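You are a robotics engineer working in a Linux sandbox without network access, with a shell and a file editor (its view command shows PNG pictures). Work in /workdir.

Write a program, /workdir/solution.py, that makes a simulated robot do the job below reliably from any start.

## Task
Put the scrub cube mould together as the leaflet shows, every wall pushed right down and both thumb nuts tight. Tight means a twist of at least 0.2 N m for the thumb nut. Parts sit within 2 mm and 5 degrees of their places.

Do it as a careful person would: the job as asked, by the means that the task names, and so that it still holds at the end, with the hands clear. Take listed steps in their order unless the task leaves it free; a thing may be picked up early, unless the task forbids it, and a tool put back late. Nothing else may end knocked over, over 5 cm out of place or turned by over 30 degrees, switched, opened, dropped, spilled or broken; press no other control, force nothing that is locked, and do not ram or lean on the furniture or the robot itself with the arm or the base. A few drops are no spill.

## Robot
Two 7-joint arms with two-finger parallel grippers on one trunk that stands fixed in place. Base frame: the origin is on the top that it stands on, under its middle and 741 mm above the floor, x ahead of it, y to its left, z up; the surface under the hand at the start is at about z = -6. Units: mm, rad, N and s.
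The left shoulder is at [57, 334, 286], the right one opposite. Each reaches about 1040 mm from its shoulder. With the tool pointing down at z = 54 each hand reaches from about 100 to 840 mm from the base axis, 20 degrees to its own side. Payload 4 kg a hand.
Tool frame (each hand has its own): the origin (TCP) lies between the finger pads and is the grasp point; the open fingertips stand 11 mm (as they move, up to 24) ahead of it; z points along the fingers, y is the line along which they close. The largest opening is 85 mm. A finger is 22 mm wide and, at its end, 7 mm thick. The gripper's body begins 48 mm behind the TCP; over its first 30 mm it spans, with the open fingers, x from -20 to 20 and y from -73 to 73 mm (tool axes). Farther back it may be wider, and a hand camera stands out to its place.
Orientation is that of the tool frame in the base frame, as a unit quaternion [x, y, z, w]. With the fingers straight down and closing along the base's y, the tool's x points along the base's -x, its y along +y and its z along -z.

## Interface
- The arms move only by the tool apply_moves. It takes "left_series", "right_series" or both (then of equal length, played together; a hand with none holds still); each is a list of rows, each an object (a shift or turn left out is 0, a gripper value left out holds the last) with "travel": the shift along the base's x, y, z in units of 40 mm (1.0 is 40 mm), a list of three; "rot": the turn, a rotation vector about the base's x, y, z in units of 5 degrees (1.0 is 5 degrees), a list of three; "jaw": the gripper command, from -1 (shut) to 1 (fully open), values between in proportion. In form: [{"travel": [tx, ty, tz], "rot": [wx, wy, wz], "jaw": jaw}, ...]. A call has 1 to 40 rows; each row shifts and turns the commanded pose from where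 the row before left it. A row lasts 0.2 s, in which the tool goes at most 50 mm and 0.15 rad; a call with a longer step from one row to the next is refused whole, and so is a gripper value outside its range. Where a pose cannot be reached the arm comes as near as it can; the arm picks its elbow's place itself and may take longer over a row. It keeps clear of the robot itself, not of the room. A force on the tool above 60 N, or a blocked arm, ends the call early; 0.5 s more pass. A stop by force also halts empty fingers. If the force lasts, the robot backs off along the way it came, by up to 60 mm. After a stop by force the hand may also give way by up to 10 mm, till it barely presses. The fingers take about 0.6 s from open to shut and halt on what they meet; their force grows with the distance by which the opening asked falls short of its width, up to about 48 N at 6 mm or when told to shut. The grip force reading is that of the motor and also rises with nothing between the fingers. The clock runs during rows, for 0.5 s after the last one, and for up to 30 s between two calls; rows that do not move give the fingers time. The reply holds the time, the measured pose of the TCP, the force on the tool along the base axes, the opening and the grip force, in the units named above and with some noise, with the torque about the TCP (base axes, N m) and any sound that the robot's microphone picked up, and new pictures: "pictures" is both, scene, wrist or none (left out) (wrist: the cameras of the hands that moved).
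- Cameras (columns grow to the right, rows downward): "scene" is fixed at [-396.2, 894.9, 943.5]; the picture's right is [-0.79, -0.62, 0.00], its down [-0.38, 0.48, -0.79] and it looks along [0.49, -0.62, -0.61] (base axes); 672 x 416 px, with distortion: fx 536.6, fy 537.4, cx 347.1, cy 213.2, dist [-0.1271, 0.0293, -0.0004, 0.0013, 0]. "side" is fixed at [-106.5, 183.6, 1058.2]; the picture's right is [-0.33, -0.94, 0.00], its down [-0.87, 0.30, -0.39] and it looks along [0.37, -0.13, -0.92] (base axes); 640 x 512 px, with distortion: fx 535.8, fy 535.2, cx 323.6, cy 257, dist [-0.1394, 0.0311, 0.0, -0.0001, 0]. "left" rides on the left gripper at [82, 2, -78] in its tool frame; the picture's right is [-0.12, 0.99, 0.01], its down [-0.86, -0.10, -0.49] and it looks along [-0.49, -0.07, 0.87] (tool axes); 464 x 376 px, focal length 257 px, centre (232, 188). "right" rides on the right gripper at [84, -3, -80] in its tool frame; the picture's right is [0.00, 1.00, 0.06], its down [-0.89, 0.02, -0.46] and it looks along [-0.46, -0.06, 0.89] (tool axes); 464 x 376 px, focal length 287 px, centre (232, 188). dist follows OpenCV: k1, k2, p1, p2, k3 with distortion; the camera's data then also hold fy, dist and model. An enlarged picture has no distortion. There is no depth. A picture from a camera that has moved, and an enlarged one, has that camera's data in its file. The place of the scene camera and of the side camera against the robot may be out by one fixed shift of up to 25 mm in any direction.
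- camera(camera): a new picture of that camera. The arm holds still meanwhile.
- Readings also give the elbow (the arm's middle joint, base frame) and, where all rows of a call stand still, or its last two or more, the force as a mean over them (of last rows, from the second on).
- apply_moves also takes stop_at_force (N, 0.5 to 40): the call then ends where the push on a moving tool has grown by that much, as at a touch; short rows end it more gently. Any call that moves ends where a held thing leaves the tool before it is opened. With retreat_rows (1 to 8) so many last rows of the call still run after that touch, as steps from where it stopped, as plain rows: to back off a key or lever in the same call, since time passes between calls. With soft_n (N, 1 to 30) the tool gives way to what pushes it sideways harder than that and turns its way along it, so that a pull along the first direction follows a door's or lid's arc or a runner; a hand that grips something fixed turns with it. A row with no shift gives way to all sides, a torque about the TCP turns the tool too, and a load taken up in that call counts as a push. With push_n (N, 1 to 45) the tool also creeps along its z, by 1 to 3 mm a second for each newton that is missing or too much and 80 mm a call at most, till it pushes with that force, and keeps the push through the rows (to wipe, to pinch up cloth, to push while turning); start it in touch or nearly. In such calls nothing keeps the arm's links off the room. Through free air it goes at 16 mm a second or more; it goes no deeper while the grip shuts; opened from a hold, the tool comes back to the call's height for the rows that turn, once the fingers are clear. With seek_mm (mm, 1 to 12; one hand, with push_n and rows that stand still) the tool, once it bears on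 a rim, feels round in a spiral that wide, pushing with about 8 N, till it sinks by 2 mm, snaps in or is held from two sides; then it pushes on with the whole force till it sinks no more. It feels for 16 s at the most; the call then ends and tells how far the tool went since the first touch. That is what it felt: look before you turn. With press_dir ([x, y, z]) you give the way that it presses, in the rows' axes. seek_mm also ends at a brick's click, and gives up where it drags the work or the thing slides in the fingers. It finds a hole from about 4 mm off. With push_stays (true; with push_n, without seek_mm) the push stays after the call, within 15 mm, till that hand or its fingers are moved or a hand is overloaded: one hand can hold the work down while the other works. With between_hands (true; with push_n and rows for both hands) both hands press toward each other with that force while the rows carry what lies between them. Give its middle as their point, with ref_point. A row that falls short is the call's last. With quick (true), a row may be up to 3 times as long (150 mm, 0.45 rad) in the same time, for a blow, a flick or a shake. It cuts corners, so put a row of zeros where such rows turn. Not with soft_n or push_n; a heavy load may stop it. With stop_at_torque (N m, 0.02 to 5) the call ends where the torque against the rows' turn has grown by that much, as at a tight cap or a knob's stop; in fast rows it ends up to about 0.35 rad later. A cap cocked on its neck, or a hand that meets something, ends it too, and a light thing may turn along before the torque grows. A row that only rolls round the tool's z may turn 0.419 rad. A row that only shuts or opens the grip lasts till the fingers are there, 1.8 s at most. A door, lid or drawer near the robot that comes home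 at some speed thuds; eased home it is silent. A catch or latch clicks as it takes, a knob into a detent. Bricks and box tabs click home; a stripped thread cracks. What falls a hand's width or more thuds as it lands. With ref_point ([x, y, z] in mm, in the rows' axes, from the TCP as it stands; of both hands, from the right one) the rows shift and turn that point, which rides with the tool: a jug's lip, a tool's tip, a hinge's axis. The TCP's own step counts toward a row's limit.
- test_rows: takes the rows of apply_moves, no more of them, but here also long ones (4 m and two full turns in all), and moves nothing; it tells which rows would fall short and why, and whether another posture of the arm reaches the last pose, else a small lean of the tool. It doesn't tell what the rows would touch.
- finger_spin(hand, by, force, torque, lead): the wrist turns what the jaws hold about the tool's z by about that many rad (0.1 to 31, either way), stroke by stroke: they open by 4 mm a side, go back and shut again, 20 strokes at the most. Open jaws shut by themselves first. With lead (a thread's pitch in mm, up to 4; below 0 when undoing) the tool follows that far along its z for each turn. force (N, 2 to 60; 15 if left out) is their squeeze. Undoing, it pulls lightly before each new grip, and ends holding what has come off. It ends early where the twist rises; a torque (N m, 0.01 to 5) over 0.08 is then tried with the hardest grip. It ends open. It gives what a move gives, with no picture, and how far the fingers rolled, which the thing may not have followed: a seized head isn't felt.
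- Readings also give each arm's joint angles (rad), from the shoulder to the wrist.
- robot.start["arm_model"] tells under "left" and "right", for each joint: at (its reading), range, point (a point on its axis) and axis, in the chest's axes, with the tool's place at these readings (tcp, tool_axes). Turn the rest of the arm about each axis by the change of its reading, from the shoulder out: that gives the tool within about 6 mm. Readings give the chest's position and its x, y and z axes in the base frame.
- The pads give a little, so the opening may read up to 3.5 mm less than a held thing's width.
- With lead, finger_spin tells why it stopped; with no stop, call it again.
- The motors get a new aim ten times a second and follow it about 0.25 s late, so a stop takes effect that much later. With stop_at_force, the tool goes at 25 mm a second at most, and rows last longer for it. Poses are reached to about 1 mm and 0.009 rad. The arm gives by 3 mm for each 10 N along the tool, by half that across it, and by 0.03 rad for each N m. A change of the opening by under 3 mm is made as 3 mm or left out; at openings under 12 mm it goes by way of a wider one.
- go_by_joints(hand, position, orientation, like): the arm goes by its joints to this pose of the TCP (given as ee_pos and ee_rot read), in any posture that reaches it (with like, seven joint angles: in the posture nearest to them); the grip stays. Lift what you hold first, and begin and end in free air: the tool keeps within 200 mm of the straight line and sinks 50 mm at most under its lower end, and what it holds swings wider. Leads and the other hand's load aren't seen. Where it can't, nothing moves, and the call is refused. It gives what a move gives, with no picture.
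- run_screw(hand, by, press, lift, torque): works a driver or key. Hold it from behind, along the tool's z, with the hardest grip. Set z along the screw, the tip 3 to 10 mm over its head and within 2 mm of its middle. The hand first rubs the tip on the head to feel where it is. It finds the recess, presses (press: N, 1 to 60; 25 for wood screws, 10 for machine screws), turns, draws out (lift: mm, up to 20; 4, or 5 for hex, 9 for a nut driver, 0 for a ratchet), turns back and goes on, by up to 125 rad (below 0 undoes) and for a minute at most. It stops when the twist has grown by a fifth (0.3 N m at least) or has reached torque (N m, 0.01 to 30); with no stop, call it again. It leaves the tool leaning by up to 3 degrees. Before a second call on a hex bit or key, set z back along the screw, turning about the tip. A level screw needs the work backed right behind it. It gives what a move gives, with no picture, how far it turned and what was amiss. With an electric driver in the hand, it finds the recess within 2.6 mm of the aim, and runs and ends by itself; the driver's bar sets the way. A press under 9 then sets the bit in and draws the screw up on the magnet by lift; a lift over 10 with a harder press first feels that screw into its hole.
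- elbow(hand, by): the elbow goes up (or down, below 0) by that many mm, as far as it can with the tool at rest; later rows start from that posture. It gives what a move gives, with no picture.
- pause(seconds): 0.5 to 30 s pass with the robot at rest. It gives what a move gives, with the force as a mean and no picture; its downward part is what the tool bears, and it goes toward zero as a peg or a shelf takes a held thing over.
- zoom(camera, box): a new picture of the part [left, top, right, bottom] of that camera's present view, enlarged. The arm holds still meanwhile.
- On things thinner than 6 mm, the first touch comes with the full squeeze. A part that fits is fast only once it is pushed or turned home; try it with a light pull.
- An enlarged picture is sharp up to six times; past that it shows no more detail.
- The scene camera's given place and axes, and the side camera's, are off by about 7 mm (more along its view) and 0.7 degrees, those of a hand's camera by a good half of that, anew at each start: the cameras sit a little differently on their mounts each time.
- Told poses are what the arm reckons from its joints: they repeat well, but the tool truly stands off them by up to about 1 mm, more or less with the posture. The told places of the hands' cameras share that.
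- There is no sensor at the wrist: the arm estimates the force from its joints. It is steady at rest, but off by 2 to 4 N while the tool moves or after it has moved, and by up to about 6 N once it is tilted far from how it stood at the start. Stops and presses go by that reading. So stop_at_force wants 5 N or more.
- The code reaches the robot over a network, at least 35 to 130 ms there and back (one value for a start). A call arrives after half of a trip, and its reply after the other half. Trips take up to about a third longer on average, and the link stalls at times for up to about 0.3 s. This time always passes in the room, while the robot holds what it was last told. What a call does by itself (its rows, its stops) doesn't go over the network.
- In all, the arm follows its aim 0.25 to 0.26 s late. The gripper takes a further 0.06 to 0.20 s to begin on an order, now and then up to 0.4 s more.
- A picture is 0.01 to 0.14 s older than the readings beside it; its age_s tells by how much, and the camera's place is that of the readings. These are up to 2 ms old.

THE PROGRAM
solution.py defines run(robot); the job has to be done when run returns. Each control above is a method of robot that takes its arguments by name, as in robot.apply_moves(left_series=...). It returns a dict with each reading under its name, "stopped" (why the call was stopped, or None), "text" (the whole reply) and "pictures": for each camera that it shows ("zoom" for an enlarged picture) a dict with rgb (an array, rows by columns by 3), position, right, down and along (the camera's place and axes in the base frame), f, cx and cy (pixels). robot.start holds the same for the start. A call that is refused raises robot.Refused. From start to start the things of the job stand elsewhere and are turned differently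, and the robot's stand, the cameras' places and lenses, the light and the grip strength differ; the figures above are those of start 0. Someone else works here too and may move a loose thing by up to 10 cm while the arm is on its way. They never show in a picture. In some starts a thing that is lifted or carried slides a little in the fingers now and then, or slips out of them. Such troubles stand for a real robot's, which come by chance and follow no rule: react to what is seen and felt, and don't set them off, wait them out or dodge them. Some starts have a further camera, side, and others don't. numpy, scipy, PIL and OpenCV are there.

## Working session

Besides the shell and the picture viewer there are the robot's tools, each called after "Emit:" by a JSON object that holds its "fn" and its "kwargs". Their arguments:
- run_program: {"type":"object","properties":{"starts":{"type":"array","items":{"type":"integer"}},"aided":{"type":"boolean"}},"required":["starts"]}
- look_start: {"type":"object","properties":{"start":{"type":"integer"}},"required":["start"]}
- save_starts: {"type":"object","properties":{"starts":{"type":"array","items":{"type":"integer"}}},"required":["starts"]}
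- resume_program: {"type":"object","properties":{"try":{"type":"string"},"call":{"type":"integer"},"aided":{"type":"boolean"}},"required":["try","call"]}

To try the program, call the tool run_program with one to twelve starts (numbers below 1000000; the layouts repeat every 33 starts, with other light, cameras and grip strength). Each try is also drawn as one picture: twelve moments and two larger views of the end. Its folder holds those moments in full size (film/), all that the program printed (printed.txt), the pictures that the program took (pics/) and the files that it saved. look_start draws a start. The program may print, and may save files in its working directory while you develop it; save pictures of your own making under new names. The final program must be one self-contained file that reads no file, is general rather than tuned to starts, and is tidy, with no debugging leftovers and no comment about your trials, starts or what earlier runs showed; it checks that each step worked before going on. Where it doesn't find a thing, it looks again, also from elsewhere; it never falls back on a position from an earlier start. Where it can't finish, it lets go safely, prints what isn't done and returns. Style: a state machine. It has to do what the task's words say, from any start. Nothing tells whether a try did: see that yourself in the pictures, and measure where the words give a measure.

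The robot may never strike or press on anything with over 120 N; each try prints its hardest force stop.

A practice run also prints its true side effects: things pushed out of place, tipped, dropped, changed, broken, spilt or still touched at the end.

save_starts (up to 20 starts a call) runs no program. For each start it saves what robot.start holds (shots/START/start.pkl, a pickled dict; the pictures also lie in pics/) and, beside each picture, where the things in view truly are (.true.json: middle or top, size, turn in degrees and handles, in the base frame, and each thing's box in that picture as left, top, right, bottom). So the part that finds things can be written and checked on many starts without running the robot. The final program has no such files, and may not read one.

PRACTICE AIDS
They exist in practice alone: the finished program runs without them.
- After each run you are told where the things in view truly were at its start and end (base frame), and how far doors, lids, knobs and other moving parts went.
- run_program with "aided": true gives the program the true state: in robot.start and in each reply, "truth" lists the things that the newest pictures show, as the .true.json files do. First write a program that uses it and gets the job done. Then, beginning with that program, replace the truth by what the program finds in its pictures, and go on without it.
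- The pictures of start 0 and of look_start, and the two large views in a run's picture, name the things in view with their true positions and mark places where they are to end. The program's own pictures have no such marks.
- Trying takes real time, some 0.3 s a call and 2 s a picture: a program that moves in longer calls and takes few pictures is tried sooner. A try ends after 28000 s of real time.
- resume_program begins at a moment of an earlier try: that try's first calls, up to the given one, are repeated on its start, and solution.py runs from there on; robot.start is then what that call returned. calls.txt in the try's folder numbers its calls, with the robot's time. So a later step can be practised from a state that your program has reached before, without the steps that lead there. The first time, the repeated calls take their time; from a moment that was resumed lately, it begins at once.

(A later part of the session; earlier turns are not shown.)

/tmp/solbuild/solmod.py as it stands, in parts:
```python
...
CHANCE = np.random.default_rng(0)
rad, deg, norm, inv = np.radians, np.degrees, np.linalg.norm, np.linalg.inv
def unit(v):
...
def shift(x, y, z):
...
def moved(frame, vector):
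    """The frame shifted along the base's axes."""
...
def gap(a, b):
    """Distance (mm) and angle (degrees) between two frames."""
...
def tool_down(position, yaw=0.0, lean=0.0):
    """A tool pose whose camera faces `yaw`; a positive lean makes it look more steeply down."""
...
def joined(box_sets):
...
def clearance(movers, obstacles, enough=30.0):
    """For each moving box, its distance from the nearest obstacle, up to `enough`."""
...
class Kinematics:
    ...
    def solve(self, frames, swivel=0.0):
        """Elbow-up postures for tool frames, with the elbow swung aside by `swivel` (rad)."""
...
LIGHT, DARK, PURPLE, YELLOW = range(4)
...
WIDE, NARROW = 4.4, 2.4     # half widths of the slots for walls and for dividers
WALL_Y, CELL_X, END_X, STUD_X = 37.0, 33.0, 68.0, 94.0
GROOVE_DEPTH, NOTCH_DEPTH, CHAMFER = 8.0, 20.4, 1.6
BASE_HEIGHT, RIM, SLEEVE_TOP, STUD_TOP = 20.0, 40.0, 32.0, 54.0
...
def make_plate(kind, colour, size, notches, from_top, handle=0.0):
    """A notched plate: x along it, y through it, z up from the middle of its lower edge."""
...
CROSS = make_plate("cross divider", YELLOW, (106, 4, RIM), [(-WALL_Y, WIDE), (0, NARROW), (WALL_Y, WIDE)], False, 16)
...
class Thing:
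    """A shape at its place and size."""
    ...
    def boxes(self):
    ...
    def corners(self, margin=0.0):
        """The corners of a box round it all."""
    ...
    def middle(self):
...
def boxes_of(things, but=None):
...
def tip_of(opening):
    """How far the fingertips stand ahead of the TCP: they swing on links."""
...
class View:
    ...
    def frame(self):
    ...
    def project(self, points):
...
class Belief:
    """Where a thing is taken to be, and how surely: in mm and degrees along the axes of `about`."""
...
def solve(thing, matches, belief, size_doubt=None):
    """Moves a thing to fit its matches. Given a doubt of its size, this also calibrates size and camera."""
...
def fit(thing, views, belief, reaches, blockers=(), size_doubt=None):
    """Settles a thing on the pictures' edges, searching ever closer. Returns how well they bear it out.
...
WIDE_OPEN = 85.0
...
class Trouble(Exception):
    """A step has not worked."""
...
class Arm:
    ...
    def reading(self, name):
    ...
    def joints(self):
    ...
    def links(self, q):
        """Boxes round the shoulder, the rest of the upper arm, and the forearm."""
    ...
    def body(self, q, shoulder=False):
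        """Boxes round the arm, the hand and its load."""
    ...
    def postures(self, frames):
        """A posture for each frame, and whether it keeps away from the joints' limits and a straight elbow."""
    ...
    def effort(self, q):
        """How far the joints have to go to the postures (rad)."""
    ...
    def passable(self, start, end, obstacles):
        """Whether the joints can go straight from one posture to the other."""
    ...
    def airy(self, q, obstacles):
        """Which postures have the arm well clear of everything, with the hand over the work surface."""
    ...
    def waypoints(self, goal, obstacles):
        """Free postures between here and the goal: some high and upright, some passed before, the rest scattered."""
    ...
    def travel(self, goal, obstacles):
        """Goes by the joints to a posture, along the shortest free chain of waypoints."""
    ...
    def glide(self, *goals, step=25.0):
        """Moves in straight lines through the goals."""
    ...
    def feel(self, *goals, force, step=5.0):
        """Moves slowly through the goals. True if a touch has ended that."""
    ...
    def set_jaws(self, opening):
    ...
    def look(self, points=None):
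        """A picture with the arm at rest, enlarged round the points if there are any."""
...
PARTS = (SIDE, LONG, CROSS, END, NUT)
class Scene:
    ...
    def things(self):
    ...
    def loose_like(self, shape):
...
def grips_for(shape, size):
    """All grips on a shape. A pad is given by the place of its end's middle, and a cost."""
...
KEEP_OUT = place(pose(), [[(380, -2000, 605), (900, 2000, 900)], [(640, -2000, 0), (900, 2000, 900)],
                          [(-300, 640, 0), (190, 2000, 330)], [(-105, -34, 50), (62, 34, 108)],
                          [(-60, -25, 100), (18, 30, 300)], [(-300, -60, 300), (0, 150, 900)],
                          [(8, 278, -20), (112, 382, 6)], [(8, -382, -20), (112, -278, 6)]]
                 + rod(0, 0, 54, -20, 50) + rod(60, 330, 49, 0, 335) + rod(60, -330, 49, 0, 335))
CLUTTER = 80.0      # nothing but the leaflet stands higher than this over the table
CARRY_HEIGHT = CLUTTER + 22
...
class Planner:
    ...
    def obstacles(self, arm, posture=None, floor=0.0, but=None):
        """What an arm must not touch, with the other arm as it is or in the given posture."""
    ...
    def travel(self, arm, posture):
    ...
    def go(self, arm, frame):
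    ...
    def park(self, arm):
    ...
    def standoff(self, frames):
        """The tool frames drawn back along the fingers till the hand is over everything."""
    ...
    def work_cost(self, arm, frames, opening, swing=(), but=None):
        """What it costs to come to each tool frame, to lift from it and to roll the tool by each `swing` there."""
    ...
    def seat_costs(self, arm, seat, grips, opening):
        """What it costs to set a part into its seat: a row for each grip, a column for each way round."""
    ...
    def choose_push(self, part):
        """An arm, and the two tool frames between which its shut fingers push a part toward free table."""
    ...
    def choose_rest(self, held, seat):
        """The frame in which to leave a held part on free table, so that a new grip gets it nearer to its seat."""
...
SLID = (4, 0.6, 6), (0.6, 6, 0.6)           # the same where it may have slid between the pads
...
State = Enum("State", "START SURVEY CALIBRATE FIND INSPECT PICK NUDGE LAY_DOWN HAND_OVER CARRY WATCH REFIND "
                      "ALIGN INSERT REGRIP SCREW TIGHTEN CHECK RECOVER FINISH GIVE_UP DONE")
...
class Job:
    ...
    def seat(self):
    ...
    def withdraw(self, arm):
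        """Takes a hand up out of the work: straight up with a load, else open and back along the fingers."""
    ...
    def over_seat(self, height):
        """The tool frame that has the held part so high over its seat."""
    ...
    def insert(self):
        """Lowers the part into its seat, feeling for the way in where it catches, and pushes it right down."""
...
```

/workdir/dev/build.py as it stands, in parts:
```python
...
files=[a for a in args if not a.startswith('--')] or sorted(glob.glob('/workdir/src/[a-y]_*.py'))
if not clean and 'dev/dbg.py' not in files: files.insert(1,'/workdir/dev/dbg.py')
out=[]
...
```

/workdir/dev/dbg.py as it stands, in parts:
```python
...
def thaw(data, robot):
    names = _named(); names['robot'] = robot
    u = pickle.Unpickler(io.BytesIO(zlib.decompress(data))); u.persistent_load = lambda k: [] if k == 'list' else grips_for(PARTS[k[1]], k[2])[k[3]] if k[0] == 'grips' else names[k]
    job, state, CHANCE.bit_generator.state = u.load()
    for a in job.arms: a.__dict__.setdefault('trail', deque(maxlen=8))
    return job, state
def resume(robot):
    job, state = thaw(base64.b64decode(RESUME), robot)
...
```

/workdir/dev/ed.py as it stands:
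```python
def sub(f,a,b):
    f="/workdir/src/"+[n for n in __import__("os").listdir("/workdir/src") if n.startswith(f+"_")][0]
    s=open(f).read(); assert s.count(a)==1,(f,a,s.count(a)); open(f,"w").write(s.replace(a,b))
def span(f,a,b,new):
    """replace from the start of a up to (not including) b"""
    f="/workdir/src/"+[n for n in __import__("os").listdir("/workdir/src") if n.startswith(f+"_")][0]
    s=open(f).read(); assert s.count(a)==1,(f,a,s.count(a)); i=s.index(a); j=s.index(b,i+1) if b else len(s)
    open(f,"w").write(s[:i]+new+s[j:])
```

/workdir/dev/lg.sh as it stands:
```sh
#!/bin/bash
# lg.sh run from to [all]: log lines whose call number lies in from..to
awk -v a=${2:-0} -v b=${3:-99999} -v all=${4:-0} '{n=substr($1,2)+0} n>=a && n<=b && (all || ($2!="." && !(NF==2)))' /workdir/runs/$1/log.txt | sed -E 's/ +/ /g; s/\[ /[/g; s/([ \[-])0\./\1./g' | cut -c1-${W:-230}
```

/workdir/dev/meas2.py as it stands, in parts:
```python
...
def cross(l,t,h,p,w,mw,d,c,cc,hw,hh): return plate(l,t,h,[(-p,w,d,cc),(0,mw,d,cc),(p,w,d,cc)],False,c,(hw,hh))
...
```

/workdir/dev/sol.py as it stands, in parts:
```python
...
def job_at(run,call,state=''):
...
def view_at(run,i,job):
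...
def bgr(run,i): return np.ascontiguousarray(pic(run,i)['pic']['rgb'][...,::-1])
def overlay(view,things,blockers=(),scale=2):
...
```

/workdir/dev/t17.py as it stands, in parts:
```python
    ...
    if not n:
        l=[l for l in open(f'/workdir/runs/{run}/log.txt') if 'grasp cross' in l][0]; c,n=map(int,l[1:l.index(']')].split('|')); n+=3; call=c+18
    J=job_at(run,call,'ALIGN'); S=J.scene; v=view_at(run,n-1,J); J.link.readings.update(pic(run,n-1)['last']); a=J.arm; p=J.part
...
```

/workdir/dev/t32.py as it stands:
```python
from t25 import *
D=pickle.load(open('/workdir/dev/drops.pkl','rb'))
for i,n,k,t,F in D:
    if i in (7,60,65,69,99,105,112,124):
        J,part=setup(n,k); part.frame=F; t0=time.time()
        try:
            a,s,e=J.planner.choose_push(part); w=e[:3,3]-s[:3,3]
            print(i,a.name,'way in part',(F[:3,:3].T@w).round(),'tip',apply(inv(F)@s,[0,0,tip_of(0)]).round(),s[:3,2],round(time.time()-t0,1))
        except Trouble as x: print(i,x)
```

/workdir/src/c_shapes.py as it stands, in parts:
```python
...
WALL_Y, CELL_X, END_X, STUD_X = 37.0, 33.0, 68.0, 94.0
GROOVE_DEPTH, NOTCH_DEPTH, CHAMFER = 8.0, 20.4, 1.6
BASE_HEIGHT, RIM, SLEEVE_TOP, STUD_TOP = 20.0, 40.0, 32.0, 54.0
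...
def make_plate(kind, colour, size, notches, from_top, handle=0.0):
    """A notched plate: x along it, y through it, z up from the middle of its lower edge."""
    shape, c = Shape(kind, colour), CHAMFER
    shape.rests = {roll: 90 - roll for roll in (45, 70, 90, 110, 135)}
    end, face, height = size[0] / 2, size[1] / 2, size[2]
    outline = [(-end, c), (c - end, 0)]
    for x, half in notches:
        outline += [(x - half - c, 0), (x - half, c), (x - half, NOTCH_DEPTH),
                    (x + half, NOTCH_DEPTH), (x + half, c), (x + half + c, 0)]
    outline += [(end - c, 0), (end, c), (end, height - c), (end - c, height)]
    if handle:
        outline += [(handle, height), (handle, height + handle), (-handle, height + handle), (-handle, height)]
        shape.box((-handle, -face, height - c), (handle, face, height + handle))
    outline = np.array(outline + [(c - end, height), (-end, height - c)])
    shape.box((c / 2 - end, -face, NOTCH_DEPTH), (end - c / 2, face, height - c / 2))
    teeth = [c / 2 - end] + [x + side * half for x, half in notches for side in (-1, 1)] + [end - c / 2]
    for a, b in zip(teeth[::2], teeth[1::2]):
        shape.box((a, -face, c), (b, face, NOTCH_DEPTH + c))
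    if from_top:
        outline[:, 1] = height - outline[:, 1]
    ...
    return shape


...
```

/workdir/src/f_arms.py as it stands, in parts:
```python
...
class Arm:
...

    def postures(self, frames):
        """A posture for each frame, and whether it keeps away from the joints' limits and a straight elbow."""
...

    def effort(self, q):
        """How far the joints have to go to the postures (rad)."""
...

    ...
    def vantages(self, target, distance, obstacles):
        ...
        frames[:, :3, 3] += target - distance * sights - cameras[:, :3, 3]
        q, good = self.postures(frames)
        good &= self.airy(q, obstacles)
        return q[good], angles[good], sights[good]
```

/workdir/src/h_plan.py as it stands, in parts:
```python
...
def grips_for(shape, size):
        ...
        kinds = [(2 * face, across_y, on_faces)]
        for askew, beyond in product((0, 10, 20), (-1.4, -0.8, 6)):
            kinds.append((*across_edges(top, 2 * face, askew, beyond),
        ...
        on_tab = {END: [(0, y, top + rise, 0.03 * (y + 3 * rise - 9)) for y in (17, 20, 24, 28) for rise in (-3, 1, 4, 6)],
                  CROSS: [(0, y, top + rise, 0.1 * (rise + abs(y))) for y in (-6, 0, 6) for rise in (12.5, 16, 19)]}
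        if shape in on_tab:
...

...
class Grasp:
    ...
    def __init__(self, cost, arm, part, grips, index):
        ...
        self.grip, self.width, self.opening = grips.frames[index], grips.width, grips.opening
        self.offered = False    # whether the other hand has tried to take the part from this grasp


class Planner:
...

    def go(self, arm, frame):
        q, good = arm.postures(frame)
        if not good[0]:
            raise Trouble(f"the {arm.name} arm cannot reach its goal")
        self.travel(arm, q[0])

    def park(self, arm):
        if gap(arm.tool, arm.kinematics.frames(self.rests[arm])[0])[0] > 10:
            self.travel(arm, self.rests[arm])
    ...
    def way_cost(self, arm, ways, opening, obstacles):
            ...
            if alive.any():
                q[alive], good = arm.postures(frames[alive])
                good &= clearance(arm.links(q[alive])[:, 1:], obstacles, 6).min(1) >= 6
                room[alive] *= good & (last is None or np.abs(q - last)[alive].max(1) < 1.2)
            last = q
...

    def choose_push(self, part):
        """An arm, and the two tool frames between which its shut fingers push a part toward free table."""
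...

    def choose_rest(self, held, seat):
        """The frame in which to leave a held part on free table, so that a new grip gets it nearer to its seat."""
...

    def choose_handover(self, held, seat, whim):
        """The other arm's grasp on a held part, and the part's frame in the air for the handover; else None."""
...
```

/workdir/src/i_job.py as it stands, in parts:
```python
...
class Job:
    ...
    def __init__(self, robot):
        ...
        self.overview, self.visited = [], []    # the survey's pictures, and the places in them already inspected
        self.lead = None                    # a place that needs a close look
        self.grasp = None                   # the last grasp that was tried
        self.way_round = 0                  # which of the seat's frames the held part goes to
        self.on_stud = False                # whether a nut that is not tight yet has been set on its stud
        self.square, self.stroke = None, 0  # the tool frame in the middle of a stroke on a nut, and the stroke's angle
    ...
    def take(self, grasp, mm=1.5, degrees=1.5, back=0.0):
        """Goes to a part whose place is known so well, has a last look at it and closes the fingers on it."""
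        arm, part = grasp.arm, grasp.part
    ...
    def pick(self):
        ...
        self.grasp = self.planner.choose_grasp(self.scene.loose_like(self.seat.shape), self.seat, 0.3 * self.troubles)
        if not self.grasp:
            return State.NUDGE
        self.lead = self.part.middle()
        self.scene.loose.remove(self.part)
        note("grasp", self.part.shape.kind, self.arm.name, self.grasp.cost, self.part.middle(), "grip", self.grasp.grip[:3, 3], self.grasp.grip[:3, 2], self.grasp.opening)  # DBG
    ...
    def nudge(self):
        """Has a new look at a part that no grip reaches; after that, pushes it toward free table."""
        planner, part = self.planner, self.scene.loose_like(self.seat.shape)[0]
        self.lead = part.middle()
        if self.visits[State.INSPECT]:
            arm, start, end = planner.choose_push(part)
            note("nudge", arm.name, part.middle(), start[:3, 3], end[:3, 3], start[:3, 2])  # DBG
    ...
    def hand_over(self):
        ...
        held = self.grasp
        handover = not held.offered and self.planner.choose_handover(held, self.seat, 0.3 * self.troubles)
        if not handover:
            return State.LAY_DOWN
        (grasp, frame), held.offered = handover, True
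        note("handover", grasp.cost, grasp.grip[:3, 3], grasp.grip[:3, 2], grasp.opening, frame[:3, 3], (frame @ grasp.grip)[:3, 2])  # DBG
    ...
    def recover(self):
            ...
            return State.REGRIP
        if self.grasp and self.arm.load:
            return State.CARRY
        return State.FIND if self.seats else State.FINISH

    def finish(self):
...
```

```bash
cd /workdir && cat > dev/story.py <<'E'
"""story.py RUN [from to]: one line for each grasp"""
import sys,re
run=sys.argv[1]; a,b=(int(v) for v in (sys.argv[2:4] or (0,99999))); out=''
num=lambda s:[float(v) for v in re.findall(r'-?\d+\.?\d*(?:e[-+]\d+)?',s)]
for l in open(f'/workdir/runs/{run}/log.txt'):
    m=re.match(r'\[(\d+)\|(\d+)\] (.*)',l)
    if not m or not a<=int(m[1])<=b: continue
    t=m[3]; v=num(t)
    if t.startswith('grasp'): w=t.split(); out+=f"\n{m[1]}|{m[2]} {w[1]} {w[3][0]} c{v[0]:.0f} @{v[1]:.0f},{v[2]:.0f},{v[3]:.0f} g{v[4]:.0f},{v[5]:.0f},{v[6]:.0f} z{v[7]:.1f},{v[8]:.1f},{v[9]:.1f} o{v[10]:.0f}"
    elif t.startswith('last look'): out+=f" L{v[0]:.2f}/{(v[2]**2+v[3]**2+v[4]**2)**.5:.1f}"
    elif t.startswith('handover'): out+=f" HO{m[1]}"
    elif t.startswith('laid'): out+=f" laid{m[1]}"
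    elif t.startswith('nudge'): out+=f"\n{m[1]} NUDGE"
    elif t.startswith('watch'): out+=f" W{v[0]:.2f}"
    elif t.startswith('touch'): out+=f" t{v[2]:.0f}"
    elif t.startswith('check'): out+=f" ck{v[0]:.2f}"
    elif t.startswith('REFUSED'): out+=" REF"
    elif t.startswith('TROUBLE'): out+=f" !{m[1]} "+('SLIP' if 'left the tool' in t else t[8:].replace('the ','')[:26])
print(out.replace('0.','.').replace('-.0','0'))
E
for s in 4 6 31 25; do echo == $s; python dev/story.py 023_start$s; done
```

```text
== 4

85|24 side l c41 @324,416,30 g-0,0,55 z.0,.0,-1.0 o20 L.91/.3 !100 test drop
111|28 side l c41 @318,397,41 g-0,0,55 z.0,.0,-1.0 o20 L.90/.4 W.86 !138 SLIP
151|36 side r c1 @249,73,35 g-0,0,55 z.0,.0,-1.0 o20 L.91/1.0 t0 ck.94
179|41 side l c41 @277,408,30 g2,0,55 z-.2,.0,-1.0 o20 L.96/.6 !194 test drop
205|45 side r c41 @257,337,31 g-19,0,55 z.0,.0,-1.0 o20 L.93/1.3 t-0 ck.84
234|50 long r c41 @230,401,30 g-5,0,54 z.3,.0,-.9 o16 L.91/.9 !247 test drop
259|54 long r c41 @225,278,29 g2,0,55 z-.2,.0,-1.0 o16 L.90/1.1 t-0 ck.90
288|59 cross l c41 @259,-184,35 g-0,0,71 z.0,.0,-1.0 o16 L.88/1.2 !303 test drop
315|63 cross l c41 @265,-231,35 g-0,0,71 z.0,.0,-1.0 o16 L.88/1.4 !328 SLIP
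340|67 cross l c41 @254,-136,35 g-0,0,71 z.0,.0,-1.0 o16 L.86/1.6 W.92 t-1 ck.81
383|75 cross l c41 @268,-234,35 g-0,0,71 z.0,.0,-1.0 o16 L.85/1.9 !396 test drop
408|79 cross l c15 @310,-55,10 g-35,21,21 z.0,-1.0,.0 o54 L.88/2.1 HO420 L.85/3.9 W.91 W.90 W.91 t1 ck.87
488|94 cross r c53 @256,-178,17 g0,16,67 z0,-.8,-.6 o46 L.87/.6 !502 test drop
513|98 cross r c54 @244,-103,8 g0,18,66 z0,-.9,-.3 o46 L.84/.4 !521 fingers have not closed on
533 NUDGE
550|105 cross r c54 @280,-83,3 g0,19,58 z0,-1.0,0 o46 L.83/.7 !558 fingers have not closed on
570|109 cross r c55 @281,-79,-2 g37,22,21 z-.2,-1.0,.0 o54 L.88/.4 !578 fingers have not closed on
590|113 cross l c55 @287,-80,-2 g33,22,21 z.2,-1.0,.0 o54 L.84/1.6 HO602 L.80/.7 W.91 W.90 W.91 t0 ck.81
679|129 end l c42 @273,-297,26 g-0,20,60 z.0,.0,-1.0 o46 L.33/2.6 !686 end wall is not where it w
699|133 end l c42 @289,-295,27 g-0,24,60 z.0,.0,-1.0 o46 L.92/1.8 t-0 ck.86
729|138 end l c43 @330,-353,16 g59,0,47 z.0,.0,-1.0 o20 L.92/2.1 !742 test drop
754|142 end l c43 @435,-306,3 g-0,15,52 z.0,.3,-.9 o41 L.91/1.2 !767 SLIP
779|146 end r c53 @381,-205,28 g0,37,39 z0,-1.0,0 o46 L.75/.7 laid791
805|150 end r c52 @380,180,20 g0,30,55 z0,-.8,-.6 o46 L.70/1.7 laid820
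832|154 end r c43 @351,226,3 g-0,15,61 z.0,.3,-.9 o46 L.86/.8 t-1 ck.95
863|159 thumb r c41 @196,360,14 g-1,-2,28 z.1,.1,-1.0 o41 L.87/1.9 !876 test drop
889|163 thumb r c42 @167,441,13 g0,5,31 z0,-.3,-.9 o41 L.83/1.9 t6
== 6

81|24 side r c41 @267,242,31 g-0,0,51 z.0,.0,-1.0 o20 L.94/.8 !95 test drop
107|28 side l c42 @314,242,31 g-0,0,51 z.0,.0,-1.0 o20 L.79/1.2 !117 SLIP
128|32 side l c41 @333,52,23 g-0,0,51 z.0,.0,-1.0 o20 L.89/.9 t1 ck.88
154|37 side l c55 @286,202,25 g-49,14,26 z.0,-1.0,-.2 o60 L.85/6.3 !167 test drop
178|41 side r c55 @272,169,21 g-41,14,26 z.0,-1.0,-.2 o60 L.88/.6 HO191 L.85/1.6 t1 ck.86
221|47 long r c41 @223,242,31 g-0,0,51 z.0,.0,-1.0 o16 L.61/1.5 !234 SLIP
246|51 long r c41 @223,255,30 g-0,0,51 z.0,.0,-1.0 o16 L.95/.5 W.91 t-0 ck.89 !291 long divider does not sit 
301|62 long r c1 @255,-97,35 g-0,0,51 z.0,.0,-1.0 o16 L.91/.3 t0 ck.90
327|67 cross l c41 @201,-303,35 g-0,0,66 z.0,.0,-1.0 o16 L.88/.4 !338 SLIP
351|71 cross l c41 @203,-303,36 g-0,0,66 z.0,.0,-1.0 o16 L.88/.8 t-1 ck.85
380|76 cross l c41 @219,-344,36 g5,0,65 z-.3,.0,-.9 o16 L.89/.5 !393 test drop
405|80 cross l c15 @252,-241,12 g35,19,23 z-.2,-1.0,-.2 o51 L.85/1.1 !417 SLIP
432|84 cross r c42 @236,-384,36 g5,0,65 z-.3,.0,-.9 o16 L.91/.4 W.88 t-1 ck.79 !483 no hand reaches cross divi !493 no hand reaches cross divi
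503 NUDGE
520|104 cross l c56 @248,-221,1 g-55,-21,20 z.0,1.0,.0 o46 L.83/.8 HO533 L.68/.9 t0 ck.83
562|110 end r c42 @249,-425,27 g-0,28,50 z.0,.0,-1.0 o43 L.95/.1 !575 test drop
586|114 end r c45 @152,-523,6 g-60,0,43 z.3,.0,-.9 o20 L.93/.7 t0 ck.91
613|119 end r c53 @266,-372,38 g0,33,34 z0,-1.0,.2 o43 L.89/.7 !626 test drop
637|123 end r c53 @270,-333,38 g0,33,34 z0,-1.0,.2 o43 L.88/.4 laid649
664|127 end l c52 @440,210,20 g0,27,52 z0,-.8,-.6 o43 L.75/.2 !671 fingers have met something
683|131 end l c52 @416,214,20 g0,27,52 z0,-.8,-.6 o43 L.74/.1 REF laid695
707|135 end r c44 @440,270,20 g0,31,48 z0,-.5,-.9 o43 L.75/.6 t-0 ck.91
736|140 thumb l c41 @215,147,15 g0,-0,27 z0,.0,-1.0 o39 L.87/1.2 !751 test drop
762|144 thumb r c41 @231,87,6 g0,0,31 z0,0,-1.0 o39 L.90/1.0 t6
== 31

97|27 side l c41 @329,309,23 g-0,0,52 z.0,.0,-1.0 o20 L.94/.3 !110 test drop
121|31 side r c41 @284,316,23 g-0,0,52 z.0,.0,-1.0 o20 L.96/1.0 t-0 ck.93
149|36 side l c55 @385,277,-4 g33,18,24 z.0,-1.0,.0 o60 L.87/.8 !163 test drop
174|40 side l c57 @375,231,-5 g-35,20,24 z-.6,-.8,.0 o60 L.87/.6 HO183 L.83/4.7 W.88 W.86 W.82 t-1 ck.92
269|58 long r c41 @251,322,23 g-0,0,52 z.0,.0,-1.0 o16 L.48/4.6 !272 long divider is not where 
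284|62 long r c56 @276,320,10 g64,13,29 z.2,-.9,-.3 o59 L.77/1.5 !294 fingers have not closed on
307|66 long l c56 @278,336,10 g68,13,29 z-.2,-.9,-.3 o59 L.93/1.1 !315 fingers have not closed on
327|70 long r c57 @270,336,9 g63,14,29 z.3,-.9,-.3 o59 L.93/1.0 !338 fingers have not closed on
351|74 long r c56 @257,308,10 g-58,11,28 z.0,-.9,-.3 o59 L.92/1.5 !362 fingers have not closed on
375|78 long r c57 @245,319,9 g-33,-11,28 z.0,.9,-.3 o59 L.82/1.2 !387 fingers have not closed on
401|82 long r c57 @246,319,9 g-52,-13,29 z.2,.9,-.3 o59 L.87/1.2 !412 fingers have not closed on
425|86 long r c57 @245,320,10 g-33,-11,28 z.0,.9,-.3 o59 L.91/1.9 !437 fingers have not closed on
451|90 long r c57 @246,320,9 g-44,-13,29 z.2,.9,-.3 o59 L.92/1.9 !462 fingers have not closed on
== 25

84|24 side l c41 @296,330,27 g-0,0,53 z.0,.0,-1.0 o20 L.95/.5 !98 test drop
109|28 side r c1 @233,134,30 g-2,0,53 z.2,.0,-1.0 o20 L.96/.2 t0 ck.96
137|33 side l c41 @339,347,28 g-0,0,53 z.0,.0,-1.0 o20 L.95/.6 !151 test drop
162|37 side r c55 @274,145,5 g34,18,24 z.0,-1.0,.0 o61 L.91/1.2 HO174 L.92/1.2 !187 SLIP
198|42 side r c15 @202,35,20 g34,-13,27 z.0,1.0,-.2 o61 L.90/.5 HO211 !212 SLIP
224|46 side r c55 @192,113,-0 g-34,-18,24 z.0,1.0,.0 o61 L.91/.6 HO237 L.86/2.0 t0 ck.90
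266|52 long r c41 @253,313,27 g-0,0,53 z.0,.0,-1.0 o16 L.88/.9 !283 test drop
295|56 long r c58 @275,291,15 g-69,22,24 z.2,-1.0,.0 o61 L.74/.2 !307 fingers have not closed on
321|60 long r c55 @266,291,17 g-67,20,24 z.0,-1.0,.0 o61 L.93/.4 HO334 L.33/.8 !339 long divider is not where  laid343
355|65 long l c55 @200,-150,-3 g34,-20,24 z.0,1.0,.0 o61 L.93/.2 !366 SLIP
378|69 long l c55 @199,-153,-3 g-43,-20,24 z.0,1.0,.0 o61 L.90/.6 HO390 L.86/7.1 W.94 W.80 t0 ck.90
457|83 cross l c41 @266,-235,33 g-0,0,68 z.0,.0,-1.0 o16 L.92/.8 !473 test drop
485|87 cross l c41 @257,-230,42 g-0,0,68 z.0,.0,-1.0 o16 L.92/.8 t-0 ck.85
515|92 cross l c41 @300,-300,32 g-0,0,68 z.0,.0,-1.0 o11 L.92/.8 !528 test drop
541|96 cross l c42 @277,-279,32 g-57,0,45 z.0,.0,-1.0 o16 L.82/.5 W.88 t-1 ck.84
585|104 cross l c41 @300,-259,33 g-0,0,68 z.0,.0,-1.0 o16 L.92/.8 !598 test drop
611|108 cross r c47 @295,-257,15 g0,16,68 z0,-.8,-.6 o45 L.84/1.0 !621 SLIP
681|126 cross l c55 @124,131,-2 g-49,21,20 z.0,-1.0,.0 o53 L.90/.5 !689 fingers have not closed on
701|130 cross r c55 @121,133,-2 g31,23,20 z.2,-1.0,.0 o53 L.81/.7 HO712 L.79/2.7 W.94 !738 left arm finds no free way !739 left arm finds no free way !740 left arm finds no free way !741 left arm finds no free way !742 left arm finds no free way !743 left arm finds no free way laid745
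```

```bash
cd /workdir && for x in "31 294" "31 315" "31 362" "31 387" "31 412" "4 521" "4 558" "4 578" "25 307" "25 689"; do set -- $x; echo "== $x"; W=140 dev/lg.sh 023_start$1 $(($2-3)) $(($2-2)) 1 | sed -E "s/\{[^}]*\}//; s/Tz [-.0-9]+//"; done; grep -h "table" runs/023_*/log.txt | sed 's/.*table/table/'; W=200 dev/lg.sh 023_start25 722 740 1
```

```text
== 31 294
[291|63] . apply r 641.4  [282.6, 383.8, 24.4] F [1.7, 1.5, -.5]  w 59.1 
[292|63] . apply r 642.9  [282.1, 390.2, 45.7] F [-1.1, -.3, 21.6]  w 16.1 
== 31 315
[312|67] . apply l 692.1  [287.7, 403.4, 22.8] F [-.3, .6, .0]  w 59.1 
[313|67] . apply l 693.7  [290.2, 404.5, 39.8] F [.4, .6, 25.5]  w 18.5 stopped in row 1 (left hand): the held thing left the tool; 
== 31 362
[359|75] . apply r 805.7  [249.8, 249.4, 22.0] F [.3, .4, 1.1]  w 59.1 
[360|75] . apply r 807.5  [250.1, 254.5, 41.8] F [-.8, -1.9, 26.4]  w 19.6 
== 31 387
[384|79] . apply r 863.0  [244.9, 285.7, 24.8] F [.1, -1.3, 3.0]  w 59.1 
[385|79] . apply r 868.6  [243.4, 286.4, 27.3] F [.5, 1.0, 7.0]  w 50.8 
== 31 412
[409|83] . apply r 920.8  [243.0, 266.8, 25.0] F [1.1, -1.2, 2.3]  w 59.1 
[410|83] . apply r 926.3  [243.8, 267.0, 27.5] F [.2, -3.4, 4.8]  w 50.0 
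== 4 521
[518|99] . apply r 1074.5  [246.3, -129.2, 37.4] F [.9, -1.6, .4]  w 46.0 
[519|99] . apply r 1076.3  [246.5, -128.9, 39.9] F [.9, -1.1, 5.8]  w .0 
== 4 558
[555|106] . apply r 1156.5  [285.9, -106.4, 26.6] F [1.7, -1.0, 1.8]  w 46.0 
[556|106] . apply r 1158.2  [285.6, -106.3, 28.7] F [1.1, -1.4, 6.0]  w .0 
== 4 578
[575|110] . apply r 1192.8  [315.7, -62.5, 20.8] F [.4, -.9, .8]  w 54.4 
[576|110] . apply r 1194.5  [318.1, -62.3, 26.5] F [1.7, -1.8, -.5]  w .0 stopped in row 1 (right hand): the held thing left the too
== 25 307
[304|57] . apply r 669.0  [307.7, 230.0, 35.0] F [-.8, .0, -.3]  w 61.2 
[305|57] . apply r 670.6  [308.3, 229.9, 35.9] F [-.2, -.7, -.6]  w .0 
== 25 689
[686|127] . apply l 1491.0  [118.5, 82.7, 19.1] F [-1.2, 1.2, 3.1]  w 52.4 
[687|127] . apply l 1492.6  [115.7, 82.3, 23.4] F [-3.1, 1.4, 2.8]  w .0 stopped in row 1 (left hand): the held thing left the tool;
table -4.8
table -8.07
table -3.69
table -0.1
[722|132] CARRY
[722|132] . go_by r 1574.7 {} [276.9, -478.3, 230.0] F [-.5, 1.2, -.9] Tz .0 w 52.4 .25
[723|132] . go_by r 1576.9 {} [279.4, -600.5, 239.4] F [.4, .6, -.6] Tz -.02 w 52.4 .01
[724|132] . go_by l 1581.0 {} [247.5, -64.1, 146.5] F [-.6, .5, 2.8] Tz .0 w 4.0 .03
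[725|132] ALIGN
[727|133] align .75 .78 3.44 off [-.4 .5 85.7] [.3 -.2 -.1] slid [-1. .1 6. ] [.3 -1.1 -. ] mould [206.7 -11.8 16. ]
[727|133] WATCH
[727|133] . go_by l 1588.0 {} [320.3, 89.5, 189.5] F [-2.3, -.7, .5] Tz -.13 w 4.0 .02
[728|133] . apply r 1589.2 {} [279.6, -600.1, 240.4] F [.2, 1.0, -1.1] Tz -.07 w 85.2 
[729|133] . go_by r 1593.9 {} [289.9, -319.7, 230.0] F [.2, -.2, -.3] Tz .03 w 85.2 .06
[730|133] . go_by r 1598.3 {} [378.6, -38.7, 336.2] F [-.2, -.6, -1.2] Tz .01 w 85.2 .01
[733|134] . go_by r 1600.3 {} [378.6, -38.3, 336.3] F [.3, -.1, -1.0] Tz .02 w 85.2 .01
[736|135] watch .94 232 slid [.6 -. .3] [.6 -2.2 -. ]
[736|135] CARRY
[736|135] . go_by r 1608.1 {} [289.7, -459.3, 229.5] F [-.1, .4, -.2] Tz .04 w 85.2 .3
[737|135] . go_by r 1611.3 {} [279.7, -600.4, 239.9] F [-.3, .7, -.5] Tz -.04 w 85.2 .02
[738|135] TROUBLE the left arm finds no free way
[738|135] RECOVER
[739|135] CARRY
[739|135] TROUBLE the left arm finds no free way
[739|135] RECOVER
[740|135] CARRY
[740|135] TROUBLE the left arm finds no free way
[740|135] RECOVER
```

```bash
cd /workdir && python - <<'E'
import sys; sys.path.insert(0,'dev')
from sol import *
j=job_at('023_start25',739,'CARRY'); a=j.arm; P=j.planner
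frames=j.seat.frames(j.scene.mould); costs=P.seat_costs(a,j.seat,j.grasp.grip[None],j.grasp.opening)[0]; print(costs,j.way_round,a.joints)
high=j.over_seat(j.scene.table+CARRY_HEIGHT-frames[0,2,3]+5); q=a.postures(high)[0][0]; print(q,high[:3,3])
ob=P.obstacles(a,floor=CLUTTER)
print(clearance(a.body(q),ob,20),clearance(a.body(a.joints),ob,20))
path=np.linspace(a.joints,q,12); print(clearance(a.body(path),ob,20).min(1),a.kinematics.frames(path)[:,2,3])
W=a.waypoints(q,ob); print(len(W),sum(a.passable(a.joints,w,ob) for w in W),sum(a.passable(w,q,ob) for w in W))
print(clearance(a.body(a.joints),ob,22).min(), a.airy(a.joints[None],ob))
j=job_at('023_start6',483,'NUDGE'); p=j.scene.loose_like(CROSS)[0]; print(p.frame, p.middle(), j.scene.table, [(t.shape.kind,clearance(p.boxes(),t.boxes()).min().round(1)) for t in j.scene.things()])
ids=[int(os.path.basename(f)[1:4]) for f in sorted(glob.glob('runs/023_start6/r*_inspect.pkl'))]; ids=[i for i in ids if 90<i<100]; print(ids)
cv2.imwrite('/tmp/m.png',np.hstack([overlay(view_at('023_start6',i,j),[p],scale=1) for i in ids[:2]]+[bgr('023_start4',98),bgr('023_start4',105)]))
E
```

```text
[0.46 0.46] 0 [ 0.72  0.26 -0.02  1.98  0.    0.91 -1.1 ]
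[ 1.61  0.57  0.71  1.77 -0.41  0.99 -2.44] [247.66 -64.47 147.32]
[[-17.16  -6.41  20.    20.    20.    20.    20.    20.    20.    20.    20.    20.    20.    20.    20.    20.    20.    20.    20.    20.    20.    20.    20.  ]] [[20. 20. 20. 20. 20. 20. 20. 20. 20. 20. 20. 20. 20. 20. 20. 20. 20. 20. 20. 20. 20. 20. 20.]]
[ 20.    20.    20.    20.    20.    20.    20.    20.    20.    14.48   0.34 -17.16] [189.95 184.19 178.57 173.16 168.02 163.23 158.88 155.08 151.91 149.49 147.92 147.32]
70 68 0
22.0 [ True]
[[  -0.68   -0.     -0.73  242.88]
 [   0.73   -0.     -0.68 -174.95]
 [   0.     -1.      0.      1.38]
 [   0.      0.      0.      1.  ]] [ 222.13 -194.19    1.38] -0.09625316554230068 [('mould', np.float64(3.8)), ('leaflet', np.float64(30.0)), ('divider board', np.float64(21.6)), ('wall board', np.float64(30.0)), ('thumb nut', np.float64(30.0)), ('thumb nut', np.float64(30.0)), ('end wall', np.float64(30.0)), ('end wall', np.float64(30.0)), ('cross divider', np.float64(-3.9))]
[92, 93, 94, 95, 96, 97, 98, 99]
```

View /tmp/m.png

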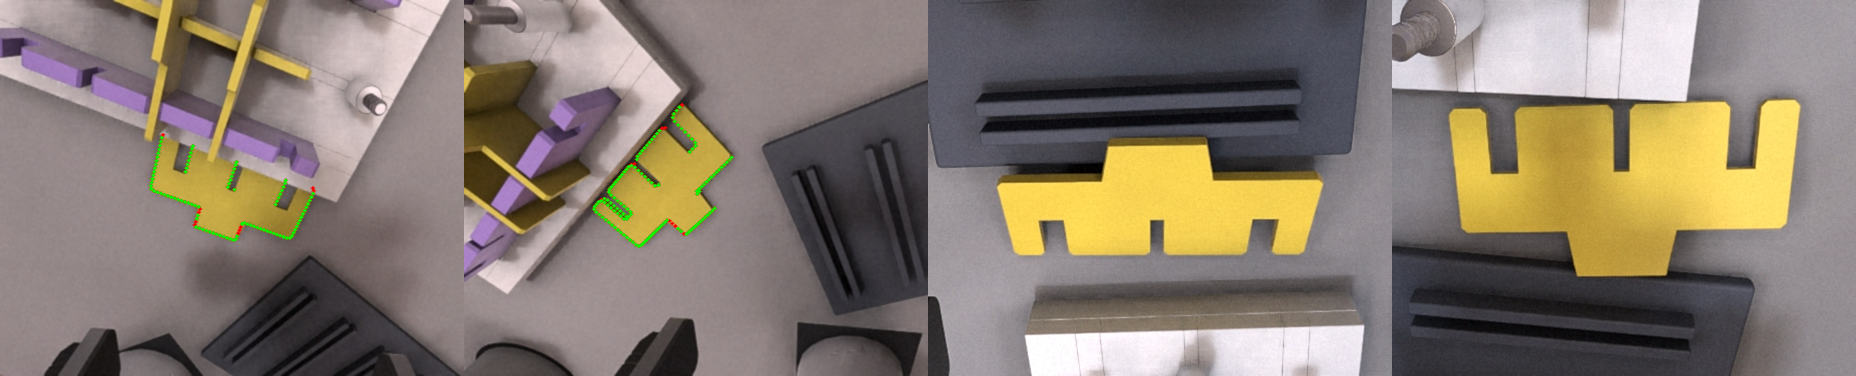

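```bash
cd /workdir && python - <<'E'
import sys; sys.path.insert(0,'dev')
from ed import *
sub('c','''            outline += [(handle, height), (handle, height + handle), (-handle, height + handle), (-handle, height)]
'''[4:],'''        outline += [(handle, height), (handle - TAPER, height + handle), (TAPER - handle, height + handle), (-handle, height)]
''')
sub('c','GROOVE_DEPTH, NOTCH_DEPTH, CHAMFER = 8.0, 20.4, 1.6','GROOVE_DEPTH, NOTCH_DEPTH, CHAMFER, TAPER = 8.0, 20.4, 1.6, 2.0')
span('f','    def postures(self','    def effort(','''    def postures(self, frames, obstacles=joined([]), caution=1.0):
        """A posture for each frame, and whether it keeps the links off the obstacles and the joints off their limits."""
        frames = np.reshape(frames, (-1, 4, 4))
        q, good = np.zeros((len(frames), 7)), np.zeros(len(frames), bool)
        low = self.kinematics.low + caution * np.array((0.1, 0.1, 0.1, 0.5, 0.1, 0.1, 0.2))
        high = self.kinematics.high - caution * np.array((0.1, 0.1, 0.1, 0.04, 0.1, 0.1, 0.2))
        for swivel in (0.0, -0.4 * self.side, 0.4 * self.side):
            rest = np.nonzero(~good)[0]
            if len(rest):
                q[rest], reached = self.kinematics.solve(frames[rest], swivel)
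                free = clearance(self.links(q[rest])[:, 1:], obstacles, 6).min(1) >= 6 * caution
                good[rest] = reached & free & ((q[rest] > low) & (q[rest] < high)).all(1)
        return q, good

''')
sub('f','''        q, good = self.postures(frames)
        good &= self.airy''','''        q, good = self.postures(frames, obstacles)
        good &= self.airy''')
sub('h','''                q[alive], good = arm.postures(frames[alive])
                good &= clearance(arm.links(q[alive])[:, 1:], obstacles, 6).min(1) >= 6
''','''                q[alive], good = arm.postures(frames[alive], obstacles)
''')
span('h','    def go(self','    def park(','''    def go(self, arm, frame):
        for caution in (1.0, 0.3):
            q, good = arm.postures(frame, self.obstacles(arm), caution)
            if good[0]:
                return self.travel(arm, q[0])
        raise Trouble(f"the {arm.name} arm cannot reach its goal")

''')
sub('h','''        self.offered = False    # whether the other hand has tried to take the part from this grasp
''','''        self.troubles = 0       # how often something has gone wrong with the part in this grasp
''')
sub('i','not held.offered and','not held.troubles and')
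sub('i','(grasp, frame), held.offered = handover, True','grasp, frame = handover')
sub('i','''        if self.grasp and self.arm.load:
            return State.CARRY
''','''        if self.grasp and self.arm.load:
            self.grasp.troubles += 1
            return State.CARRY if self.grasp.troubles < 3 else State.LAY_DOWN
''')
sub('h','product((0, 10, 20), (-1.4, -0.8, 6))','product((0, 10), (-1.4, -0.8, 6))')
sub('h','0.1 * (rise + abs(y))','0.15 * (rise + abs(y))')
span('h','    def choose_push(self','    def choose_rest(','''    def choose_push(self, part, count=2000):
        """An arm, and the two tool frames between which its shut fingers push a part toward free table."""
        others = joined([KEEP_OUT, boxes_of(self.scene.things(), but=part)])
        points = CHANCE.choice(part.points(), count) - CHANCE.uniform(2.3, 4, (count, 1)) * Z
        ways = unit(CHANCE.normal(size=(count, 3)) * (1, 1, 0))
        lengths = np.outer(CHANCE.uniform(25, 110, count), (0, 0.05, 0.2, 0.4, 0.6, 0.8, 1))
        room = np.array([[clearance(part.boxes() + np.outer((0, 0, 0, length, 0), way), others, 25).min() for length in row]
                         for way, row in zip(ways, lengths)])
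        levers = np.abs(np.cross(points - part.middle(), ways)[:, 2])
        astray = np.abs((part.middle() + lengths[:, -1:] * ways)[:, :2] - (300, 0)) - (140, 550)
        costs = 0.1 * levers - 0.3 * room[:, -1] - 0.01 * lengths[:, -1] + 0.2 * np.maximum(astray, 0).sum(1)
        free = np.nonzero(room.min(1) > np.minimum(room[:, 0], 0) - 1)[0]
        frames = np.reshape([tool_down(points[i] + length * ways[i], *attitude) @ shift(0, 0, -tip_of(0))
                             for i, attitude in zip(free, CHANCE.integers((0, -2), (24, 3), (count, 2)) * 15)
                             for length in (-20, *lengths[i, 2:] - 8)], (-1, 6, 4, 4))
        costs = np.array([costs[free] + np.max([self.work_cost(arm, frames[:, k], 0, but=part if k else None)
                                                for k in range(6)], 0) for arm in self.arms])
        if not np.isfinite(costs).any():
            raise Trouble(f"no hand reaches the {part.shape.kind}")
        arm, best = np.unravel_index(costs.argmin(), costs.shape)
        return self.arms[arm], frames[best, 0], frames[best, -1]

''')
sub('i','''        if not self.grasp:
            return State.NUDGE
        self.lead = self.part.middle()
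''','''        if not self.grasp or self.fumbles == 2:
            return State.NUDGE
        self.lead, self.fumbles = self.part.middle(), self.fumbles + 1
''')
sub('i','''        self.lead = None
        self.withdraw(self.arm)
        return State.CARRY
''','''        self.lead, self.fumbles = None, 0
        self.withdraw(self.arm)
        return State.CARRY
''')
sub('i','''        """Has a new look at a part that no grip reaches; after that, pushes it toward free table."""
        planner, part = self.planner, self.scene.loose_like(self.seat.shape)[0]
        self.lead = part.middle()
        if self.visits[State.INSPECT]:
''','''        """Has a new look at a part that cannot be gripped; if it has fallen, pushes it toward free table first."""
        planner, part = self.planner, min(self.scene.loose_like(self.seat.shape), key=lambda part: part.frame[2, 2])
        stuck = self.visits[State.INSPECT] and (part.frame[2, 2] < 0.95 or not self.grasp)
        self.lead, self.grasp, self.fumbles = part.middle(), None, 0
        if stuck:
''')
sub('i','''        self.way_round = 0 ''','''        self.fumbles = 0                    # how many grasps in a row have not taken hold
        self.way_round = 0 ''')
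s=open('dev/dbg.py').read().replace("    return job, state\ndef resume","    job.__dict__.setdefault('fumbles', 0)\n    if job.grasp: job.grasp.__dict__.setdefault('troubles', 0)\n    return job, state\ndef resume").replace("grips_for(PARTS[k[1]], k[2])[k[3]]","grips_for(PARTS[k[1]], k[2])[:k[3] + 1][-1]"); open('dev/dbg.py','w').write(s)
E
python - <<'E'
import sys; sys.path.insert(0,'/workdir/dev')
from sol import *
for run,c,ids in (('023_start4',513,[98]),('023_start4',550,[105]),('023_start4',570,[109]),('023_start6',327,[67]),('023_start25',457,[83])):
    j=job_at(run,c,'PICK'); V=[view_at(run,i,j) for i in ids]; p=min(j.scene.loose_like(CROSS),key=lambda p:norm(V[0].project(p.middle())-(232,188))); out=[]
    for t in (0,1.6,2,2.5,3,4):
        solmod.TAPER=t; sh=make_plate("cross divider", YELLOW, (106, 4, RIM), [(-WALL_Y, WIDE), (0, NARROW), (WALL_Y, WIDE)], False, 16)
        q=Thing(sh,p.frame,p.size); s=fit(q,V,Belief(q,2,2),(3,2,1,1)); out.append((t,s.hits))
    print(out)
E
cd dev; python t32.py
cat > /workdir/dev/x_pinch.py <<'E'
def tweak(job, state):
    P, S = job.planner, job.scene
    part = S.loose_like(CROSS)[0]
    arm = job.arms[0]
    P.park(job.arms[1])
    G = grips_for(CROSS, part.size)[4]
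    for lean, deeper, squeeze in [(0, 0, 99), (0, 1.5, 99), (10, 1.5, 99), (0, 1.5, 2), (10, 1.5, 2), (20, 1.5, 99), (20, 1.5, 2), (10, 0, 2), (10, 0, 99), (30, 1.5, 2), (30, 1.5, 99), (0, 3, 99), (20, 3, 99), (0, -1, 99), (0, -1, 2)]:
        F = part.frame @ G.frames
        c = G.costs + P.work_cost(arm, shift(0, 0, 1) @ F, G.opening, but=part) + np.abs(deg(np.arcsin(np.abs(G.frames[:, 0, 2]))) - lean) + arm.effort(arm.postures(F)[0])
        grip = G.frames[c.argmin()]
        arm.set_jaws(WIDE_OPEN)
        P.go(arm, P.standoff(part.frame @ grip))
        s = fit(part, [arm.look(part.corners(15))], Belief(part, (6, 6, .3), (.3, .3, 6)), (10, 6, 3, 2, 1))
        arm.set_jaws(G.opening)
        arm.glide(part.frame @ grip @ shift(0, 0, -20))
        arm.feel(part.frame @ grip @ shift(0, 0, deeper), force=12)
        t0 = arm.tool
        arm.set_jaws(max(G.width - squeeze, 0))
        w0, f0, t1, g0 = arm.opening, arm.reading('force')[2], arm.tool, arm.reading('finger_force')
        r = 'ok'
        try:
            arm.glide(moved(t0, 20 * Z), step=6)
            arm.glide(moved(t0, 20 * Z + 25 * X), moved(t0, 20 * Z - 25 * X), moved(t0, 20 * Z))
            held = Thing(part.shape, arm.tool @ inv(grip), part.size)
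            sh = fit(held, [arm.look(held.corners(10))], Belief(held, *SLID, arm.tool), (9, 6, 3, 1.5, 1)).share
            r = f"share {sh:.2f} turned {gap(held.frame, arm.tool @ inv(grip))[1]:.1f}"
            arm.glide(moved(t0, 2 * Z), step=6)
        except Trouble as e:
            r = 'LOST'
        print(lean, deeper, squeeze, f"c{c.min():.1f} x{grip[0,3]:.0f} L{s.share:.2f} rose {t1[2,3]-t0[2,3]:.1f} F{f0} w{w0 - G.width:.1f} grip {g0} then {arm.opening - G.width:.1f}", r)
        arm.set_jaws(G.opening)
        arm.glide(P.standoff(t0))
    return State.DONE
E
cd /workdir; ls runs/023_start4/job_0590*; python dev/build.py --resume=023_start4/job_0590_PICK src/[a-y]_*.py dev/x_pinch.py; cat dev/build.py
```

```text
[(0, 173), (1.6, 167), (2, 165), (2.5, 171), (3, 167), (4, 169)]
[(0, 110), (1.6, 107), (2, 108), (2.5, 107), (3, 107), (4, 106)]
[(0, 133), (1.6, 129), (2, 129), (2.5, 129), (3, 129), (4, 128)]
[(0, 84), (1.6, 82), (2, 82), (2.5, 81), (3, 79), (4, 77)]
[(0, 119), (1.6, 117), (2, 117), (2.5, 115), (3, 115), (4, 113)]
7 no hand reaches the thumb nut
60 left way in part [14. 27. 46.] tip [ -6.  -8. -15.] [-0.22  0.13 -0.97] 4.6
65 left way in part [-76. -30. -45.] tip [57. 13. 59.] [ 0.  0. -1.] 5.1
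69 no hand reaches the side wall
99 no hand reaches the thumb nut
105 no hand reaches the long divider
112 left way in part [ 60. -12. -20.] tip [-101.    4.   52.] [-0.25  0.07 -0.97] 4.9
124 no hand reaches the thumb nut
runs/023_start4/job_0590_FIND.z
runs/023_start4/job_0590_PICK.z
"""build.py [--clean] files...  -> solution.py ; lines ending in '# DEV' always dropped, '# DBG' dropped with --clean"""
import sys,re,glob
args=sys.argv[1:]
clean='--clean' in args
files=[a for a in args if not a.startswith('--')] or sorted(glob.glob('/workdir/src/[a-y]_*.py'))
if not clean and 'dev/dbg.py' not in files: files.insert(1,'/workdir/dev/dbg.py')
out=[]
for f in files:
    t=''.join(l for l in open(f) if not l.rstrip().endswith('# DEV') and not (clean and l.rstrip().endswith('# DBG')))
    out.append(t.strip('\n'))
for a in args:
    if a.startswith('--stop='): out=[t.replace('STOP = -1','STOP = '+a[7:]) for t in out]
    if a.startswith('--resume='):
        import base64; out=[t.replace('RESUME = None','RESUME = '+repr(base64.b64encode(open(glob.glob('/workdir/runs/'+a[9:]+'*')[0],'rb').read()))) for t in out]
open('/workdir/solution.py','w').write('\n\n\n'.join(out)+'\n')
compile(open('/workdir/solution.py').read(),'solution.py','exec')
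```

```bash
cd /workdir && python - <<'E'
import sys; sys.path.insert(0,'dev')
from ed import *
sub('c','(handle - TAPER, height + handle), (TAPER - handle, height + handle)','(handle, height + handle), (-handle, height + handle)')
sub('c','GROOVE_DEPTH, NOTCH_DEPTH, CHAMFER, TAPER = 8.0, 20.4, 1.6, 2.0','GROOVE_DEPTH, NOTCH_DEPTH, CHAMFER = 8.0, 20.4, 1.6')
E
python dev/build.py --resume=023_start4/job_0590_PICK src/[a-y]_*.py dev/x_pinch.py
```

```text
(no output)
```

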